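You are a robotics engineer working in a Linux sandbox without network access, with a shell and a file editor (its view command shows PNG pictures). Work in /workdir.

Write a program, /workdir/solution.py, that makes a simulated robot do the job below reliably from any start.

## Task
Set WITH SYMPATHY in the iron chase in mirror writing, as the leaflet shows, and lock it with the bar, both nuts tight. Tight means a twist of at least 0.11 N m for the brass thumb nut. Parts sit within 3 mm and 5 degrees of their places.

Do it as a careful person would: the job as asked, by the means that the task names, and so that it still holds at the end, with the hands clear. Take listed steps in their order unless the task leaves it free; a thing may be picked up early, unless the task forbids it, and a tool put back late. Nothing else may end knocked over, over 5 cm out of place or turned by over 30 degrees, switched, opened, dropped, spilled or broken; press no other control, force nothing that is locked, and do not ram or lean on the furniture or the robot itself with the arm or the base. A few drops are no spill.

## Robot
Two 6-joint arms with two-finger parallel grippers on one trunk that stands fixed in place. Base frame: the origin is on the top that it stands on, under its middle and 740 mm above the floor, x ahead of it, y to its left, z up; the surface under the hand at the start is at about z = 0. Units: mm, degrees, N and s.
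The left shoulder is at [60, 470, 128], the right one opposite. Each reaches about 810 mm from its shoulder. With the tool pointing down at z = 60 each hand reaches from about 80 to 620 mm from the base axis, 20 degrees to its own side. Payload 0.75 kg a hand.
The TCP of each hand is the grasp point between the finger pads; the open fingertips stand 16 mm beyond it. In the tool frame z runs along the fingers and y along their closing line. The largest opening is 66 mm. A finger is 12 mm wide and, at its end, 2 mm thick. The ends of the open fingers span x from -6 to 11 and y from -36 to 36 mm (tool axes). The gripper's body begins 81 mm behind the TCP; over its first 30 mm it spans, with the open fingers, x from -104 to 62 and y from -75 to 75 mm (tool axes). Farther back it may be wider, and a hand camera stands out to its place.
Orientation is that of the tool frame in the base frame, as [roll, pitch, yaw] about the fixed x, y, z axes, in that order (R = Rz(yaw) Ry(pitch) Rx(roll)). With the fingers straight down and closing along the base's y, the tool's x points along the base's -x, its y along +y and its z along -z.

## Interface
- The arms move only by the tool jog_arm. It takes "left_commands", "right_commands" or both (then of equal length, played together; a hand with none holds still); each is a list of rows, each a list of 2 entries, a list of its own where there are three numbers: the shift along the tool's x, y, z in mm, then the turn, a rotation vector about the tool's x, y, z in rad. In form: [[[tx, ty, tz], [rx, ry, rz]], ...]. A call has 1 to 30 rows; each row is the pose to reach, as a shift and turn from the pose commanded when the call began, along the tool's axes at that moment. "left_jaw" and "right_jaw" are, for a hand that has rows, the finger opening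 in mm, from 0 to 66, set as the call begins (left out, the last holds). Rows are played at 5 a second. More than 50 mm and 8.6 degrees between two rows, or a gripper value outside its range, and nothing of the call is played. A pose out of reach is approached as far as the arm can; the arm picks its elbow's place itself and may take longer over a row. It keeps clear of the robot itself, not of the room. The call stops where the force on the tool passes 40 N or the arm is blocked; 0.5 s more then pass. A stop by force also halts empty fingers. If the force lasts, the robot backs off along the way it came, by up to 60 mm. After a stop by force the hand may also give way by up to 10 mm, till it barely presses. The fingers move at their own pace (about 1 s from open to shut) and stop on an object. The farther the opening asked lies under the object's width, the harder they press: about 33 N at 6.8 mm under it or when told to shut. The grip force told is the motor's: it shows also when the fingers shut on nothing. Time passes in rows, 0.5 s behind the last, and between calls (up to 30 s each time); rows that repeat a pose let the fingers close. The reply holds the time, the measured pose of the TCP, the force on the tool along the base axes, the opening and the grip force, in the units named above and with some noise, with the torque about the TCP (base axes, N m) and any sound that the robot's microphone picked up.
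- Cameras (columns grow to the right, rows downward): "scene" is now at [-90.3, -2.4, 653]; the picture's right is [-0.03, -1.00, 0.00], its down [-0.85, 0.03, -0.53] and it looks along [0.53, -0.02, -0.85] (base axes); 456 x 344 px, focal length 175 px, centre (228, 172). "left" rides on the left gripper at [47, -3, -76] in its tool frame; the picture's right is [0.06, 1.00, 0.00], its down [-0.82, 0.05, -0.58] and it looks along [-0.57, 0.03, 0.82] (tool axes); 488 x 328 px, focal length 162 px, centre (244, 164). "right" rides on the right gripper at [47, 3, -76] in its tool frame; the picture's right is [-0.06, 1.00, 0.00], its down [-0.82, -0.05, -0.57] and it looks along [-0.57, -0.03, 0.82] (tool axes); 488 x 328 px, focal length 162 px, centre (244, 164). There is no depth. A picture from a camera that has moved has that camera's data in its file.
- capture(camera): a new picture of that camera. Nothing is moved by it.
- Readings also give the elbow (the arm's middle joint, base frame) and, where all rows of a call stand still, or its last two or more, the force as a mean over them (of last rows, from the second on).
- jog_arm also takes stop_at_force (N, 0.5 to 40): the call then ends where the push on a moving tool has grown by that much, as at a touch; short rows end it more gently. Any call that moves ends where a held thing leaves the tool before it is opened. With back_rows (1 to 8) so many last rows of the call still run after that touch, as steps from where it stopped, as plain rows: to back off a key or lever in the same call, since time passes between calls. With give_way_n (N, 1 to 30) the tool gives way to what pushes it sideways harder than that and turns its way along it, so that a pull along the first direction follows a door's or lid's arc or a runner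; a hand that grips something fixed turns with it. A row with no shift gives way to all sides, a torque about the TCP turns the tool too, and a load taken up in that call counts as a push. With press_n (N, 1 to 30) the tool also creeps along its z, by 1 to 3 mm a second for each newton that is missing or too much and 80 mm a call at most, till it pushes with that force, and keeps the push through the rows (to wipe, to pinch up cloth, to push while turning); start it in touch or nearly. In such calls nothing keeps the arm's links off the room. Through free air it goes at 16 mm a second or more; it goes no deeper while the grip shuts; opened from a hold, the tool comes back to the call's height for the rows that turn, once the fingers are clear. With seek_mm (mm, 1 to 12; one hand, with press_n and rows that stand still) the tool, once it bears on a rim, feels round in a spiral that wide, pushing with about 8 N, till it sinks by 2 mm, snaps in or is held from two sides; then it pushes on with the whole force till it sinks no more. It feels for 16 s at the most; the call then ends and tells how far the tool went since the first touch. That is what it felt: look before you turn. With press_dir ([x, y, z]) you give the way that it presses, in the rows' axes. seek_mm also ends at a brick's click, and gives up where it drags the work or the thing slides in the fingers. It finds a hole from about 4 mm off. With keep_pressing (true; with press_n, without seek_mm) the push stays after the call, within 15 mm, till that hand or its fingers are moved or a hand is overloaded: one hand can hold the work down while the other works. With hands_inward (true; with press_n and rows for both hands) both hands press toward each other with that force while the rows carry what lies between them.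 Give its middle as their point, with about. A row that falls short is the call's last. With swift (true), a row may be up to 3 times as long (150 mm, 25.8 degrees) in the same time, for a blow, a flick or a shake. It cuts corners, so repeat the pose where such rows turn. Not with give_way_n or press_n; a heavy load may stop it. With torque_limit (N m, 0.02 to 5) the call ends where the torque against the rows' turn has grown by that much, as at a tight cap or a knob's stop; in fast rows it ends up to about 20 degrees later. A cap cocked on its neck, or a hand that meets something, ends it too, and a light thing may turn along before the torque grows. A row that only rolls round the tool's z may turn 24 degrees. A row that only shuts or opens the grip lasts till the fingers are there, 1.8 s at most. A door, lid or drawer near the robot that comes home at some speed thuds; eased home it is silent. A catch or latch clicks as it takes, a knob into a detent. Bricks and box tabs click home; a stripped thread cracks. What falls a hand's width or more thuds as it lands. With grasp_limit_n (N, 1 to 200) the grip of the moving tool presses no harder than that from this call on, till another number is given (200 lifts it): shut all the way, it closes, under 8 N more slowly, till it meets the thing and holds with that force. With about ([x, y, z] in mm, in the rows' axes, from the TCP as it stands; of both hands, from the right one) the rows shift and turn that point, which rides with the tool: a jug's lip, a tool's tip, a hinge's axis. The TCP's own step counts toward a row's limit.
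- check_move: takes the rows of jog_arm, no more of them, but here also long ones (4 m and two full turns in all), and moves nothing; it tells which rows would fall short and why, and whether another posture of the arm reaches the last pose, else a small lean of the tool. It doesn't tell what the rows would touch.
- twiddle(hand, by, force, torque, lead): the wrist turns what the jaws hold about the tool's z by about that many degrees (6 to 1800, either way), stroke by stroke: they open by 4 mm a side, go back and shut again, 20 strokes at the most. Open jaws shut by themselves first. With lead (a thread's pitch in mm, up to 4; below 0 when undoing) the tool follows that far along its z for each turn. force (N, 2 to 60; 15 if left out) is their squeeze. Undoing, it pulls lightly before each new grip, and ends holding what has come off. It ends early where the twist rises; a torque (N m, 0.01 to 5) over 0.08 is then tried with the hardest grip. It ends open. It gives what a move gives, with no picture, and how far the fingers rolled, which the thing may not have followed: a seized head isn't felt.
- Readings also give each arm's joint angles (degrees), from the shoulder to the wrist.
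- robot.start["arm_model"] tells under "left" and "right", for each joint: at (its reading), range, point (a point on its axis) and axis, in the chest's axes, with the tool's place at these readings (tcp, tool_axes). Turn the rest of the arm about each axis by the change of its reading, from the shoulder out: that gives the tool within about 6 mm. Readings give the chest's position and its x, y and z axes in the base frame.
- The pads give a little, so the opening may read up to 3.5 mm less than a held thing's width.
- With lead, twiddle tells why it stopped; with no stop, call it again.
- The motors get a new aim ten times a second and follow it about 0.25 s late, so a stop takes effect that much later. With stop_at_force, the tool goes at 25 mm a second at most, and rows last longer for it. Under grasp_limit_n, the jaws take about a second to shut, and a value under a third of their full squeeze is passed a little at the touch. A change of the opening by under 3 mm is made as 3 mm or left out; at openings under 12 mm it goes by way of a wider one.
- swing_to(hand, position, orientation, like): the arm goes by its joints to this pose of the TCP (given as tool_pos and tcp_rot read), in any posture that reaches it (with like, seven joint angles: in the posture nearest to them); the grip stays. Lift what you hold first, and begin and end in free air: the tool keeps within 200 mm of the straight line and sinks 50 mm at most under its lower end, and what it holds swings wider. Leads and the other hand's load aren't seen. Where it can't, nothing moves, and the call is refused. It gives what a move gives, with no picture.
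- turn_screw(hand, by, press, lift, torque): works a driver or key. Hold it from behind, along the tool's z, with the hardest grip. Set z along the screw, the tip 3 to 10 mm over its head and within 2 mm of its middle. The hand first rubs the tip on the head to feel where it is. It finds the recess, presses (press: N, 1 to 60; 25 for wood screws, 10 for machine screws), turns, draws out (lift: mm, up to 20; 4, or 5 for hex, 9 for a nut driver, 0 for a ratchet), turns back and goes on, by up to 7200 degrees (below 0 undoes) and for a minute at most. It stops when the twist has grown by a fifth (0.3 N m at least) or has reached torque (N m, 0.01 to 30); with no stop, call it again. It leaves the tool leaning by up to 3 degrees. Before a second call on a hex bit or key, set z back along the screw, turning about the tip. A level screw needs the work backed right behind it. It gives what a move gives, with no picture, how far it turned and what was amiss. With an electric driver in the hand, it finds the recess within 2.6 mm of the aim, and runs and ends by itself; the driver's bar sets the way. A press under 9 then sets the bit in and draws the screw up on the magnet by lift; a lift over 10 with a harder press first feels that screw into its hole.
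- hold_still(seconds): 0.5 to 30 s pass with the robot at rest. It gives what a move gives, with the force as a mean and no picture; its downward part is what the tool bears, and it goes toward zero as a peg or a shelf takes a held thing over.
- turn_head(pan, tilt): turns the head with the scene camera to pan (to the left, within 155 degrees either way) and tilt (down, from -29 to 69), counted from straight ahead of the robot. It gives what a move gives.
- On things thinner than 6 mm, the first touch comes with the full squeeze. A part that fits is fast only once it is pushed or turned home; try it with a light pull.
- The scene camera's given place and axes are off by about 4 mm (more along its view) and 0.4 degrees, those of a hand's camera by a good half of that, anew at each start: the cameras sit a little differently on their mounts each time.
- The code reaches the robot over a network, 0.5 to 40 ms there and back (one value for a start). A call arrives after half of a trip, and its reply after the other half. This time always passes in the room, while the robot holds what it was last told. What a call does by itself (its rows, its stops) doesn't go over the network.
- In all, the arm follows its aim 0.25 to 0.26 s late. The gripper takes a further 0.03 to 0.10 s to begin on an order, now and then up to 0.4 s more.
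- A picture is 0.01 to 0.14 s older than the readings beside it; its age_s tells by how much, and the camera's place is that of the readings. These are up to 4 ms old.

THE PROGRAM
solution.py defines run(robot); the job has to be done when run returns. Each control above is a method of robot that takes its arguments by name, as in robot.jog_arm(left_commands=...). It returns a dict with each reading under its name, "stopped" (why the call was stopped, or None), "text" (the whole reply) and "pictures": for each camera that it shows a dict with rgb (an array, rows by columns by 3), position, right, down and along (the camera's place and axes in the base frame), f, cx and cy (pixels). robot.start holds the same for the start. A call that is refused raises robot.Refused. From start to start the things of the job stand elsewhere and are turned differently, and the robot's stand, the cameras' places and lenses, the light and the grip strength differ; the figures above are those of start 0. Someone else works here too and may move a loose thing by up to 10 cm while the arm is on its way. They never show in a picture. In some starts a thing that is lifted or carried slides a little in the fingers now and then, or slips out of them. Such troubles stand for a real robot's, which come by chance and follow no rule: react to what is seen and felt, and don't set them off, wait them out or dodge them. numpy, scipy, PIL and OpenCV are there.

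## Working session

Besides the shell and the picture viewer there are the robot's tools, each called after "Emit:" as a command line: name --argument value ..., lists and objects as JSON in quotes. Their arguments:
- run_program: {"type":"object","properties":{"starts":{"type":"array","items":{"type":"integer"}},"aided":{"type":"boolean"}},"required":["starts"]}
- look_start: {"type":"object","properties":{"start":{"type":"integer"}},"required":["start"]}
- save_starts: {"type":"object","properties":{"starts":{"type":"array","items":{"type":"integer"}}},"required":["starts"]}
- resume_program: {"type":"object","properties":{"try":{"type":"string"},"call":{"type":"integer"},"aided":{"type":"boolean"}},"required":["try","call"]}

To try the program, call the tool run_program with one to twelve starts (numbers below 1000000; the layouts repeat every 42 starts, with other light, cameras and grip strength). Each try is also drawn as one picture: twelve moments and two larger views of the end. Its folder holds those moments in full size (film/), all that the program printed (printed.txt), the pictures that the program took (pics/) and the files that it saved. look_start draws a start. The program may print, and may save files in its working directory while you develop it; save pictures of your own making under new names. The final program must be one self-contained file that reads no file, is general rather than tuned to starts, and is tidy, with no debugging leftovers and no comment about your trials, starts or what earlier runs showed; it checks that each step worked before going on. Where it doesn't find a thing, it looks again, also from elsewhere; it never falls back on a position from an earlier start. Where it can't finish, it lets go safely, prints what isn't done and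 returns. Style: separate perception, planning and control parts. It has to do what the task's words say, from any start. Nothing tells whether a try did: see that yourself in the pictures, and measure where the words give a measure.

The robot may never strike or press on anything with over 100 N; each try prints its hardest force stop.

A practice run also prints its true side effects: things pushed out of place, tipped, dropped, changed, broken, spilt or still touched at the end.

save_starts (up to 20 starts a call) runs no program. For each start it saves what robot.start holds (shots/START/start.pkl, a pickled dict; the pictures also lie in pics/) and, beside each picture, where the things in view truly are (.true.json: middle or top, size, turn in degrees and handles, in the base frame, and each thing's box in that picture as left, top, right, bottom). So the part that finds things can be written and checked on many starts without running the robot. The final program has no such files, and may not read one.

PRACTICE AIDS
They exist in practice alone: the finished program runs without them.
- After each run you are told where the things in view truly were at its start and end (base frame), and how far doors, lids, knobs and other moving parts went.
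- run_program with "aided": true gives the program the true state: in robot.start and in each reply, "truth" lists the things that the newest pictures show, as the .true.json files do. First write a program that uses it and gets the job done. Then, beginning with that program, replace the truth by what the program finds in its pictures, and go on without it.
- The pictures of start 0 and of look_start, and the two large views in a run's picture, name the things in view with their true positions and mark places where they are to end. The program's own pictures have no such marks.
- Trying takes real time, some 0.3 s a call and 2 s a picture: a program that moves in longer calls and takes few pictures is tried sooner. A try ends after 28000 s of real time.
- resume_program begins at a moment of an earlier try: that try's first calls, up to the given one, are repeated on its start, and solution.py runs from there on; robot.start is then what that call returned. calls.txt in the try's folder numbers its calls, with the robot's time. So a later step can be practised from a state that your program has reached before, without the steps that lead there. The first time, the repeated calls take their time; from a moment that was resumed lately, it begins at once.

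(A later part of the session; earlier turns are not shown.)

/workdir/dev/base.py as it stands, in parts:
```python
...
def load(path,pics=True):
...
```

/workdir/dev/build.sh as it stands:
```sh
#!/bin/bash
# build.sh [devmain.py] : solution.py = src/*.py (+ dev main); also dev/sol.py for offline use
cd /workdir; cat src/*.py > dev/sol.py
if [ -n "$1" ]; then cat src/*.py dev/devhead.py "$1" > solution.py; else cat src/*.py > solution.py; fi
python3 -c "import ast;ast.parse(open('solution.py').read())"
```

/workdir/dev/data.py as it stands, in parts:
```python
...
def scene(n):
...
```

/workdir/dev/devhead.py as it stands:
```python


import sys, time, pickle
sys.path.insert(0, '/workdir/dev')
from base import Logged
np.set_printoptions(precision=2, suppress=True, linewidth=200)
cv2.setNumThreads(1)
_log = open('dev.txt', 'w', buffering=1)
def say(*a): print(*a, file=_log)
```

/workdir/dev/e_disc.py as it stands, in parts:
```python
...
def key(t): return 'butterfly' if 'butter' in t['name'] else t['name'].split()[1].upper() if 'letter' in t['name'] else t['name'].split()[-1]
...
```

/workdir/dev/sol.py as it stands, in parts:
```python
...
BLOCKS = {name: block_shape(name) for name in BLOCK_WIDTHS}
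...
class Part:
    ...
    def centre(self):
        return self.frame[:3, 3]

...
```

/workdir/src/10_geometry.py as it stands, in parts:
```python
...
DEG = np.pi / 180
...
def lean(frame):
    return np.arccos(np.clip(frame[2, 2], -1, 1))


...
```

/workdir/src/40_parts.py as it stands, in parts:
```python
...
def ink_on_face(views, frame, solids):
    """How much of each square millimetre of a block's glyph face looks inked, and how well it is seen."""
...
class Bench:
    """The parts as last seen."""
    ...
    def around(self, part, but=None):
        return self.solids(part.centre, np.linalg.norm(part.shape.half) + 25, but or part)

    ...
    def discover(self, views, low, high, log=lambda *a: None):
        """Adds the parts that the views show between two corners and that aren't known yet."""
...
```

```bash
cd /workdir; ls start0/pics runs runs/017* ; cat runs/016*/dev.txt | cut -c1-260 | head -40; cat runs/015*/dev.txt | cut -c1-260 | head -40
```

```text
runs:
002_start1
005_start0
006_start0
006_start1
007_start2
007_start3
008_start11
009_start0
009_start13
010_start15
010_start19
010_start25
010_start3
010_start36
010_start37
010_start38
010_start41
010_start7
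010_start9
011_start11
012_start0
012_start37
013_start11
014_start11
015_start11
016_start11
016_start53
017_start11

runs/017_start11:
calls.txt
dev.txt
film
film.png
pics
printed.txt
probe.pkl
solution.py

start0/pics:
000_left.json
000_left.png
000_right.json
000_right.png
000_scene.json
000_scene.png
pre t 27.2 tool [-42.64 271.52  52.33] [ 0.3  -0.28  0.33 -0.1  -0.09 -0.06] F [0.9, 1.2, -0.5] [-0.01, -0.1, -0.05] o 40.2 0.0 q-aim [ 0.08  0.49  0.31 -0.14 -0.03  0.25] []
at t 28.8 tool [-42.82 271.11  30.5 ] [ 0.11 -0.69  0.5  -0.16 -0.08 -0.02] F [0.0, 0.1, 2.2] [0.03, 0.07, -0.01] o 40.2 0.0 q-aim [ 0.06 -0.02 -0.06 -0.39  0.19  0.46] []
shut t 30.7 tool [-42.8  271.39  30.42] [ 0.14 -0.41  0.42  0.24 -0.19  0.08] F [-2.4, -0.3, 6.4] [0.03, 0.0, 0.01] o 24.6 29.0 q-aim [-0.21 -0.02 -0.04  0.16  0.16 -0.28] []
held [ 0.24  0.44 -1.91]
over t 36.9 tool [-89.56  56.94  88.02] [ 0.22  1.95 -1.08  0.14  0.18  0.24] F [-2.4, 2.9, -1.2] [-0.07, -0.01, 0.05] o 24.6 29.2 q-aim [ 0.28 -0.04  1.14  0.03 -0.26 -0.07] []
over t 38.1 tool [-88.92  54.27  74.73] [ 0.86 -0.73  0.64  0.21 -0.04 -0.04] F [0.7, -1.1, 2.0] [0.07, 0.08, -0.03] o 24.6 29.5 q-aim [ 0.17  0.24 -0.2  -0.07  0.5   0.09] []
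over t 39.2 tool [-89.34  54.53  63.74] [ 0.44 -0.47 -0.35  0.11 -0.14 -0.04] F [1.2, -0.1, 1.6] [0.11, 0.09, 0.02] o 24.6 29.2 q-aim [-0.03  0.31 -0.22  0.24  0.35 -0.14] []
settled t 47.3 tool [-89.88  55.2   64.  ] [-0.1   0.21 -0.1   0.02  0.08 -0.04] F [-0.3, -1.1, -2.3] [-0.05, 0.02, -0.01] o 24.6 29.2 q-aim [ 0.12  0.76  0.37 -0.05  0.06  0.3 ] []
    brass thumb nut [-90.  55.  55.] -74.0 0 {'foot_top_z': [45.0, 66.0]}
z42 t 49.2 tool [-89.6   54.39  61.2 ] [ 0.18 -0.61  0.11 -0.11 -0.1  -0.05] F [1.7, -0.6, 1.3] [0.02, 0.05, 0.01] o 24.6 29.0 q-aim [ 0.13  0.19 -0.05 -0.08  0.1   0.4 ] []
z39 t 50.1 tool [-90.01  54.79  58.1 ] [-0.23 -0.2   0.   -0.02 -0.05 -0.05] F [1.4, -1.1, 1.2] [0.07, 0.07, 0.01] o 24.6 28.6 q-aim [-0.04  0.17  0.01  0.09  0.17  0.17] []
z37 t 51.1 tool [-90.41  54.99  57.1 ] [-0.63 -0.    1.    0.06  0.01 -0.05] F [-0.4, 0.7, 7.6] [0.12, 0.07, 0.0] o 24.6 28.5 q-aim [-0.12  0.05 -0.07  0.1   0.46  0.1 ] []
    brass thumb nut [-90.  55.  48.] -74.0 0 {'foot_top_z': [38.0, 59.0]}
twiddle t 102.8 tool [-91.23  55.01  51.37]  F [-0.2, 0.3, -1.3] [-0.01, -0.06, -0.05] o 39.0 0.1 q-aim [ 0.13  0.68  0.36 -0.63 -0.4  -1.44] ['fingers rolled: 720.0', 'strokes: 6']
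    brass thumb nut [-91.  55.  46.] -75.0 0 {'foot_top_z': [36.0, 57.0]}
    brass thumb nut [ 131. -120.   22.] 80.0 0 {'foot_top_z': [11.0, 32.0]}
twiddle t 154.0 tool [-92.13  55.9   47.83]  F [-0.4, 0.9, 1.1] [0.1, 0.05, 0.0] o 36.7 0.1 q-aim [ 0.09  0.81  1.04 -0.67 -1.38 -4.04] ['fingers rolled: 720.0', 'strokes: 6']
    brass thumb nut [-92.  55.  45.] -70.0 0 {'foot_top_z': [34.0, 55.0]}
    brass thumb nut [ 131. -120.   22.] 80.0 0 {'foot_top_z': [11.0, 32.0]}
twiddle t 210.2 tool [-92.66  56.74  44.21]  F [1.1, 0.1, -0.2] [0.0, -0.05, -0.01] o 56.2 0.0 q-aim [ 0.32  0.82  1.95 -1.17 -2.75 -5.27] ['fingers rolled: 720.0', 'strokes: 6']
    brass thumb nut [-92.  55.  43.] -66.0 0 {'foot_top_z': [32.0, 53.0]}
    brass thumb nut [ 131. -120.   22.] 80.0 0 {'foot_top_z': [11.0, 32.0]}
    iron chase [-44.   1.  26.] -90.0 0 {'foot_top_z': [11.0, 41.0]}
    brass thumb nut [-92.  55.  43.] -66.0 0 {'foot_top_z': [32.0, 53.0]}
    brass thumb nut [ 131. -120.   22.] 80.0 0 {'foot_top_z': [11.0, 32.0]}
pre t 29.1 tool [-42.71 271.23  52.31] [ 0.22 -0.57  0.31  0.01 -0.18  0.09] F [0.0, 0.0, -0.3] [0.04, 0.01, -0.04] o 40.0 0.1 q-aim [-0.05  0.38  0.44 -0.    0.01 -0.21] []
at t 30.6 tool [-41.18 271.39  30.46] [ 1.75 -0.41  0.46 -0.09 -0.25 -0.07] F [0.3, -0.7, 1.5] [0.03, 0.11, 0.0] o 40.0 0.1 q-aim [-0.06  0.1  -0.15  0.02  0.15 -0.1 ] []
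shut t 32.8 tool [-41.58 271.59  29.86] [ 1.35 -0.21 -0.14  0.01 -0.08 -0.07] F [-0.4, -0.8, 4.5] [-0.02, 0.0, 0.03] o 24.4 33.2 q-aim [-0.08  0.24 -0.15  0.08  0.21 -0.17] []
held [ 2.23 -0.11 -2.12]
over t 39.0 tool [-90.3   52.48  87.87] [-1.52 -0.78 -1.01  0.35  0.29 -0.21] F [-2.0, 3.5, -1.0] [-0.07, -0.05, -0.03] o 24.4 33.5 q-aim [-0.12  0.21  0.88  0.07 -0.1  -0.23] []
over t 40.2 tool [-88.63  51.7   73.75] [ 0.16 -1.57 -0.14  0.07 -0.23 -0.31] F [0.3, -1.5, 0.6] [0.07, 0.11, 0.01] o 24.4 32.5 q-aim [-0.36  0.36 -0.16  0.13  0.14 -0.15] []
over t 41.4 tool [-89.13  52.3   63.79] [-0.35 -0.96 -0.09  0.02 -0.28 -0.36] F [0.4, -0.7, 1.3] [0.08, 0.06, 0.01] o 24.4 32.3 q-aim [-0.36  0.25 -0.05  0.29  0.14 -0.15] []
settled t 46.0 tool [-88.81  53.66  63.97] [-0.02  0.4   0.09  0.13  0.08 -0.02] F [-1.0, 1.0, -0.6] [0.04, 0.03, 0.01] o 24.4 33.0 q-aim [ 0.01  0.78  0.35 -0.04  0.41  0.15] []
    brass thumb nut [-91.  55.  56.] -74.0 0 {'foot_top_z': [45.0, 66.0]}
z42 t 48.0 tool [-88.24  52.16  61.48] [ 0.54 -1.11  0.6  -0.44 -0.13 -0.13] F [0.6, -0.8, 1.7] [0.09, 0.03, -0.05] o 24.4 33.2 q-aim [ 0.1   0.08  0.04 -0.21  0.15  0.51] []
z39 t 49.1 tool [-87.96  51.56  59.88] [ 0.82 -1.71  2.   -0.53 -0.18 -0.14] F [-0.4, 0.7, 10.1] [0.19, 0.06, 0.0] o 24.4 32.8 q-aim [ 0.1  -0.02 -0.15 -0.35  0.33  0.55] []
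z37 t 50.2 tool [-87.57  51.06  59.39] [ 1.21 -2.21  3.5  -0.79 -0.33 -0.14] F [-0.7, 0.2, 10.2] [0.18, 0.08, -0.03] o 24.4 33.0 q-aim [ 0.1  -0.25 -0.18 -0.37  0.29  0.59] []
    brass thumb nut [-89.  52.  51.] -74.0 5 {'foot_top_z': [39.0, 63.0]}
twiddle t 132.7 tool [-95.55  53.51  35.36]  F [-0.5, -3.4, -1.9] [-0.12, -0.07, -0.07] o 65.5 0.0 q-aim [ -1.19   2.05   2.22   0.48  -3.2  156.24] ['fingers rolled: 652.0', 'strokes: 5']
    brass thumb nut [-90.  55.  47.] 5.0 0 {'foot_top_z': [37.0, 58.0]}
pre t 26.2 tool [72.14 -2.19 46.34] [ 0.34 -0.39  0.34  0.14  0.08 -0.13] F [-1.0, 0.0, 1.0] [0.08, 0.07, 0.02] o 35.9 0.0 q-aim [-0.2   0.44 -0.18  0.18  0.57 -0.22] []
at t 27.6 tool [72.02 -2.97 33.23] [ 0.22 -1.17  1.23 -0.27 -0.02 -0.07] F [0.5, -0.1, 1.6] [0.1, 0.04, -0.04] o 35.9 0.1 q-aim [-0.09  0.27 -0.1  -0.1   0.34  0.22] []
shut t 29.5 tool [71.92 -2.87 32.93] [ 0.12 -1.07  0.93 -0.17 -0.02 -0.07] F [0.7, -1.1, 4.7] [0.03, 0.07, 0.0] o 21.4 29.2 q-aim [-0.12  0.32 -0.11 -0.02  0.38  0.16] []
up t 31.7 tool [71.67 -1.11 97.82] [-0.13  0.69 -4.18  0.2   0.33  0.04] F [-0.6, 0.0, -4.6] [-0.13, -0.06, -0.02] o 21.4 28.8 q-aim [ 0.16  2.12  1.03 -0.2  -0.26  0.18] []
    lock bar [72.  2. 83.] -90.0 0 {'foot_top_z': [75.0, 91.0]}
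over t 35.9 tool [-87.1   -3.89  91.65] [ 1.51 -0.82 -0.7   0.03  0.13  0.31] F [2.6, -4.0, -1.2] [0.07, 0.02, -0.03] o 21.4 29.2 q-aim [ 0.07  1.94 -0.32  0.1   0.41 -0.14] []
over t 37.1 tool [-87.32  -3.56  79.05] [ 1.29 -0.49  1.7  -0.17 -0.26 -0.02] F [1.8, -0.6, 0.0] [0.07, 0.1, 0.03] o 21.4 29.2 q-aim [ 0.16  0.35 -0.17  0.13  0.26 -0.34] []
over t 38.2 tool [-87.86  -4.04  69.08] [ 0.74 -0.98  0.73 -0.15 -0.22 -0.15] F [0.8, -0.4, -0.7] [0.04, 0.1, -0.01] o 21.4 29.1 q-aim [-0.03  0.34 -0.12  0.33  0.17 -0.21] []
settled t 41.6 tool [-89.06  -3.15  68.24] [-0.45 -0.08 -0.11 -0.09 -0.05 -0.12] F [-0.3, 0.0, -1.8] [-0.07, -0.04, 0.04] o 21.4 29.6 q-aim [-0.14  0.92  0.48  0.09 -0.19 -0.12] []
    lock bar [-89.   0.  54.] -90.0 0 {'foot_top_z': [46.0, 61.0]}
z42 t 43.8 tool [-88.71  -3.08  64.99] [-0.11 -0.01  0.64 -0.16 -0.06 -0.21] F [-0.1, -0.5, 0.8] [0.09, 0.0, -0.04] o 21.4 28.8 q-aim [-0.21  0.21  0.07  0.1  -0.02  0.04] []
z38 t 45.0 tool [-88.82  -2.89  62.99] [-0.21  0.18  2.64 -0.16 -0.06 -0.21] F [-1.1, 0.5, 5.6] [0.13, 0.01, -0.06] o 21.4 29.0 q-aim [-0.07 -0.01 -0.04 -0.    0.31  0.26] []
z34 t 46.3 tool [-89.32  -3.7   58.89] [-0.72 -0.63  2.54  0.03 -0.15 -0.32] F [0.1, -2.1, 4.3] [0.3, 0.07, 0.0] o 21.4 29.3 q-aim [-0.28  0.14 -0.24  0.2   0.49  0.05] []
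z30 t 47.6 tool [-89.13  -4.09  58.37] [-0.53 -1.02  6.03 -0.27  0.05 -0.33] F [-2.1, 2.6, 17.8] [0.38, 0.14, -0.08] o 21.4 28.9 q-aim [-0.26 -0.21 -0.49  0.02  0.93  0.25] []
z27 t 48.9 tool [-88.84  -4.79  58.38] [-0.24 -1.73  9.03 -0.56 -0.05 -0.43] F [-3.8, 3.9, 20.6] [0.37, 0.17, -0.11] o 21.4 28.8 q-aim [-0.19 -0.55 -0.64 -0.31  1.11  0.55] []
    iron chase [-43.   0.  26.] -90.0 0 {'foot_top_z': [11.0, 41.0]}
    lock bar [-89.  -1.  44.] -91.0 5 {'foot_top_z': [29.0, 58.0]}
open t 53.0 tool [-88.72  -4.33  58.79]  F [0.3, -0.4, 0.7] [0.03, 0.06, 0.0] o 36.3 0.2 q-aim [-0.29 -0.56 -0.66 -0.05  1.14  0.32] []
    iron chase [-42.   0.  26.] -90.0 0 {'foot_top_z': [11.0, 41.0]}
    lock bar [-89.  -1.  41.] -91.0 10 {'foot_top_z': [22.0, 61.0]}
pre t 60.7 tool [-44.27 272.45  52.18] [-0.47  0.15  0.18  0.04  0.02 -0.11] F [0.0, 0.5, -0.3] [0.02, -0.1, -0.01] o 40.6 0.1 q-aim [-0.13  0.47  0.34  0.19  0.04 -0.04] []
at t 62.0 tool [-43.84 272.41  38.66] [-0.04  0.11  0.66 -0.04 -0.06  0.14] F [0.1, -0.2, 1.9] [0.01, 0.06, 0.03] o 40.6 0.1 q-aim [-0.1  -0.08 -0.09  0.19  0.26 -0.04] []
shut t 64.2 tool [-44.03 272.41  38.36] [-0.23  0.11  0.36 -0.04 -0.06  0.14] F [1.2, 0.5, 4.7] [-0.02, -0.01, 0.0] o 24.2 29.3 q-aim [-0.11 -0.07 -0.03  0.19  0.19 -0.05] []
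held [-1.37 -0.24  5.45]
```

View /workdir/start0/pics/000_scene.png

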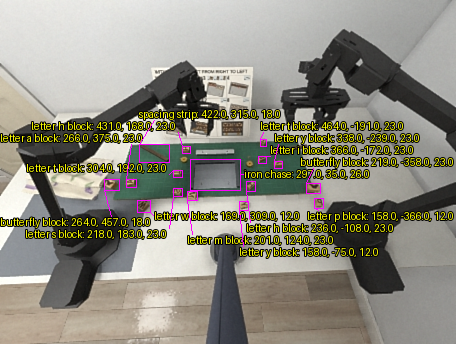

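```bash
cd /workdir; dev/build.sh; python3 dev/e_disc.py 2>&1 | cut -c1-200; python3 - <<'E'
import json,glob,collections
Y=collections.defaultdict(list)
for n in range(42):
    f=glob.glob(f'shots/{n}/pics/*scene*.true.json')[0]
    T=json.load(open(f))
    T=T if isinstance(T,list) else T.get('things',T)
    if n==0: print(T[:3] if isinstance(T,list) else T.keys())
    for t in T: Y[t['name']].append(t['yaw'])
for k,v in Y.items(): print(k,min(v),max(v),len(v))
E
```

```text
0 4.6s 21 min m 0.37 | extra: bar(72,0,18) y-0 t0 m0.86 g197 v7F; nut(30,135,22) y-1 t0 m0.88 g122 v7F; nut(-2,-149,21) y1 t0 m0.78 g105 v7F; strip(83,-347,17) y11 t0 m0.89 g160 v7F; I(1,506,0) y-73 t
3 6.3s 20 min m 0.46 | extra: bar(72,-0,19) y0 t0 m0.84 g188 v7F; nut(106,-206,21) y-2 t0 m0.87 g112 v7F; nut(9,224,22) y-0 t0 m0.86 g112 v7F; strip(40,-399,8) y173 t1 m0.46 g15 v5
7 7.1s 19 min m 0.71 | extra: bar(72,0,19) y0 t0 m0.85 g204 v6F; nut(77,-126,21) y-3 t0 m0.91 g87 v4F; nut(19,170,22) y-0 t0 m0.87 g83 v7F; strip(45,-290,17) y-0 t0 m0.89 g181 v7F
      H[-168. -128.   11.] y25.0 t90 -> A(-168,-128,10) y-33 t180 m0.84 g102 v6
      P[-130. -429.   10.] y104.0 t90 -> A(-130,-429,8) y104 t178 m0.74 g43 v3
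      MISSED A[-138.  387.   23.] y149.0 t0
9 4.7s 21 min m 0.37 | extra: bar(73,-25,19) y165 t0 m0.90 g222 v7F; nut(-135,200,21) y-3 t0 m0.87 g118 v7F; nut(-48,-130,21) y0 t0 m0.81 g92 v5F; strip(128,-311,17) y68 t0 m0.94 g206 v7F; I(1,504,1) 
13 6.0s 20 min m 0.63 | extra: bar(72,0,19) y0 t0 m0.78 g154 v7F; nut(116,-99,21) y3 t0 m0.83 g78 v5F; nut(-38,235,22) y0 t0 m0.83 g100 v7F; strip(7,-305,17) y83 t0 m0.87 g191 v7F
      P[ -89. -431.   10.] y102.0 t90 -> H(-89,-430,7) y-63 t179 m0.75 g45 v3
      H[-164.   67.   11.] y24.0 t90 -> A(-164,66,12) y177 t180 m0.75 g47 v6F
19 5.5s 21 min m 0.38 | extra: bar(127,-166,18) y5 t0 m0.41 g8 v7F; nut(111,64,22) y-2 t0 m0.87 g53 v4F; nut(54,20,22) y-3 t0 m0.89 g101 v5F; strip(45,-290,17) y0 t0 m0.90 g188 v7F; I(0,504,2) y109 t6
25 4.6s 20 min m 0.50 | extra: bar(72,-0,18) y-0 t0 m0.75 g151 v7F; nut(-36,164,21) y0 t0 m0.82 g84 v7F; nut(128,-132,21) y-5 t0 m0.85 g89 v6F; strip(-41,-404,6) y163 t0 m0.50 g26 v6F
36 6.7s 21 min m 0.35 | extra: bar(72,0,19) y0 t0 m0.79 g158 v7F; nut(60,124,22) y-4 t0 m0.91 g130 v6F; nut(21,-199,22) y-3 t0 m0.86 g110 v7F; strip(95,-295,17) y10 t0 m0.83 g170 v7F; I(-1,504,3) y-81
      W[-155.  287.   17.] y-87.0 t27 -> A(-157,287,16) y-18 t59 m0.42 g6 v5
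      H[-169.   23.   11.] y-32.0 t90 -> H(-171,25,11) y-25 t90 m0.76 g42 v3F
      S[-158.  213.    9.] y32.0 t90 -> Y(-158,212,7) y101 t90 m0.65 g69 v6
      MISSED P[-176. -360.   12.] y96.0 t0
37 4.9s 21 min m 0.39 | extra: bar(72,0,19) y-0 t0 m0.83 g185 v7F; nut(4,237,22) y-0 t0 m0.86 g99 v7F; nut(23,-167,21) y5 t0 m0.85 g126 v7F; strip(61,-359,17) y13 t0 m0.91 g118 v6F; butterfly(197,-101
38 5.0s 20 min m 0.65 | extra: bar(109,-51,18) y18 t0 m0.74 g124 v5F; nut(99,76,22) y-1 t0 m0.85 g63 v6F; nut(-18,265,22) y-1 t0 m0.85 g82 v7F; strip(111,-307,17) y105 t0 m0.90 g166 v7F
      W[-131.  286.   23.] y114.0 t0 -> A(-129,283,23) y-66 t0 m0.65 g26 v3F
      P[-161. -183.   10.] y-1.0 t90 -> H(-161,-183,8) y-1 t178 m0.75 g80 v5
      A[-114.  429.   12.] y124.0 t90 -> M(-114,429,9) y-13 t88 m0.78 g37 v3
41 7.1s 20 min m 0.58 | extra: bar(72,0,19) y0 t0 m0.77 g152 v7F; nut(94,205,22) y-2 t0 m0.85 g117 v7F; nut(-35,-208,22) y-2 t0 m0.87 g96 v7F; strip(107,-231,17) y172 t0 m0.85 g221 v7F
      butterfly[-155. -178.   18.] y67.0 t19 -> butterfly(-155,-177,17) y68 t15 m0.62 g86 v5
      S[-166.   64.   15.] y107.0 t90 -> H(-166,66,15) y16 t90 m0.58 g33 v6F
      P[-170. -130.   10.] y-164.0 t90 -> H(-169,-130,9) y19 t178 m0.67 g40 v4
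      A[-47. 428.  12.] y42.0 t90 -> M(-46,429,11) y85 t84 m0.63 g61 v7
[{'name': 'iron chase', 'centre': [297.0, 35.0, 26.0], 'size': [199.0, 131.0, 30.0], 'yaw': -90.0, 'tilt': 0, 'foot_top_z': [11.0, 41.0], 'box': [190, 159, 240, 190]}, {'name': 'butterfly block', 'centre': [219.0, -358.0, 23.0], 'size': [44.0, 30.0, 23.0], 'yaw': -98.0, 'tilt': 0, 'foot_top_z': [11.0, 34.0], 'box': [306, 183, 320, 193]}, {'name': 'letter w block', 'centre': [169.0, 309.0, 12.0], 'size': [29.0, 30.0, 23.0], 'yaw': 58.0, 'tilt': 0, 'foot_top_z': [0.0, 23.0], 'box': [137, 200, 150, 212]}]
iron chase -90.0 90.0 42
butterfly block -177.0 156.0 84
letter w block -174.0 160.0 42
letter i block -171.0 176.0 42
letter t block -167.0 180.0 84
letter h block -179.0 179.0 84
letter s block -162.0 177.0 42
letter y block -177.0 178.0 84
letter m block -177.0 168.0 42
letter p block -176.0 173.0 42
letter a block -171.0 175.0 42
spacing strip -165.0 179.0 42
```

```bash
cd /workdir; cat > tmp/leg.py <<'E'
import sys; sys.path.insert(0,'/workdir/dev')
from e_disc import *
good=[];bad=[]
for n in scene(None):
    V,T,yc=scene(n); B=Bench(); V=[v for v in V if v.kind=='survey']
    B.discover(V,(-230,-500),(175,500))
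    for p in B.parts:
        if p.shape.name in BLOCKS:
            ink,w=ink_on_face(p.views,p.frame,B.around(p)); s=p.shape.ink
            a=w@(s*(2*ink-s))/(s@s); seen=w@s/s.sum()
            t=min(T,key=lambda t:np.linalg.norm(p.centre[:2]-t['centre'][:2]))
            ok=key(t)==p.shape.name and abs(lean(p.frame)/DEG-t['tilt'])<8 and np.linalg.norm(p.centre[:2]-t['centre'][:2])<2.5
            (good if ok else bad).append((round(a,2),round(seen,2),round(p.match,2),n,p.shape.name,t['tilt']))
print(len(good),sorted(good)[:30]); print(np.percentile([g[0] for g in good],[10,25,50,75])); print(sorted(bad))
E
python3 tmp/leg.py | sed 's/np.float64//g'; python3 - <<'E'
import json,glob,collections
import numpy as np
P=[]
for n in range(42):
    T=json.load(open(glob.glob(f'/workdir/shots/{n}/pics/*scene*.true.json')[0]))
    yc=T[0]['centre'][1]
    for t in T:
        if 'strip' in t['name'] and (t['tilt']>0 or t['foot_top_z'][0]<10): print(n,t['centre'][0]-340,t['centre'][1]-yc,t['yaw'],t['tilt'],t['foot_top_z'],end=' | ')
        if 'block' in t['name']: P.append((t['centre'][0]-340,t['centre'][1]-yc))
P=np.array(P); print(P.min(0),P.max(0))
E
```

```text
140 [((0.0), (0.0), (0.75), 7, 'H', 90), ((0.0), (0.0), (0.76), 36, 'H', 90), ((0.0), (0.0), (0.86), 19, 'S', 90), ((0.0), (0.0), (0.88), 9, 'T', 90), ((0.07), (0.15), (0.63), 13, 'T', 90), ((0.1), (0.12), (0.71), 36, 'A', 90), ((0.19), (0.21), (0.71), 7, 'W', 24), ((0.24), (0.54), (0.78), 9, 'T', 27), ((0.31), (0.66), (0.69), 19, 'Y', 25), ((0.54), (0.44), (0.62), 3, 'H', 28), ((0.55), (0.79), (0.82), 7, 'Y', 0), ((0.55), (0.81), (0.75), 13, 'T', 0), ((0.56), (0.84), (0.77), 13, 'Y', 0), ((0.62), (0.61), (0.85), 0, 'A', 0), ((0.64), (0.53), (0.71), 19, 'W', 24), ((0.65), (0.76), (0.7), 3, 'T', 0), ((0.66), (0.62),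 (0.72), 25, 'P', 0), ((0.67), (0.66), (0.69), 25, 'A', 0), ((0.67), (0.83), (0.75), 41, 'T', 0), ((0.68), (0.52), (0.81), 9, 'P', 0), ((0.68), (0.66), (0.79), 19, 'Y', 0), ((0.68), (0.82), (0.8), 38, 'T', 0), ((0.68), (0.83), (0.85), 3, 'Y', 0), ((0.69), (0.8), (0.75), 25, 'S', 0), ((0.7), (0.65), (0.82), 9, 'butterfly', 18), ((0.71), (0.67), (0.89), 37, 'butterfly', 0), ((0.72), (0.64), (0.66), 13, 'butterfly', 16), ((0.73), (0.82), (0.84), 0, 'T', 0), ((0.73), (0.85), (0.76), 25, 'T', 0), ((0.74), (0.74), (0.65), 13, 'Y', 25)]
[0.64 0.78 0.88 0.99]
[((0.0), (0.0), (0.39), 37, 'butterfly', 0), ((0.0), (0.0), (0.55), 36, 'butterfly', 0), ((0.0), (0.0), (0.63), 41, 'M', 90), ((0.0), (0.0), (0.67), 41, 'H', 90), ((0.0), (0.0), (0.74), 7, 'A', 90), ((0.0), (0.0), (0.75), 13, 'A', 90), ((0.0), (0.0), (0.75), 13, 'H', 90), ((0.0), (0.0), (0.75), 38, 'H', 90), ((0.0), (0.0), (0.78), 38, 'M', 90), ((0.0), (0.0), (0.84), 7, 'A', 90), ((0.0), (0.01), (0.58), 41, 'H', 90), ((0.05), (0.07), (0.65), 36, 'Y', 90), ((0.28), (0.33), (0.65), 38, 'A', 0), ((0.43), (0.54), (0.42), 36, 'A', 27), ((1.35), (0.72), (0.37), 9, 'I', 0), ((1.41), (0.76), (0.35), 36, 'I', 0), ((1.44), (0.77), (0.38), 19, 'I', 0), ((1.46), (0.78), (0.37), 0, 'I', 14)]Traceback (most recent call last):
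  File "<stdin>", line 6, in <module>
KeyError: 0
```

```bash
cd /workdir; python3 - <<'E'
import json,glob,collections
import numpy as np
P=[]
for n in range(42):
    T=json.load(open(glob.glob(f'/workdir/shots/{n}/pics/*scene*.true.json')[0]))
    if not isinstance(T,list): T=T['things']
    yc=T[0]['centre'][1]
    for t in T:
        if 'strip' in t['name'] and (t['tilt']>0 or t['foot_top_z'][0]<10): print(n,t['centre'][0]-340,t['centre'][1]-yc,t['yaw'],t['tilt'],t['foot_top_z'],end=' | ')
        if 'block' in t['name']: P.append((t['centre'][0]-340,t['centre'][1]-yc))
P=np.array(P); print(P.min(0),P.max(0))
E
```

```text
[-197. -431.] [174. 434.]
```

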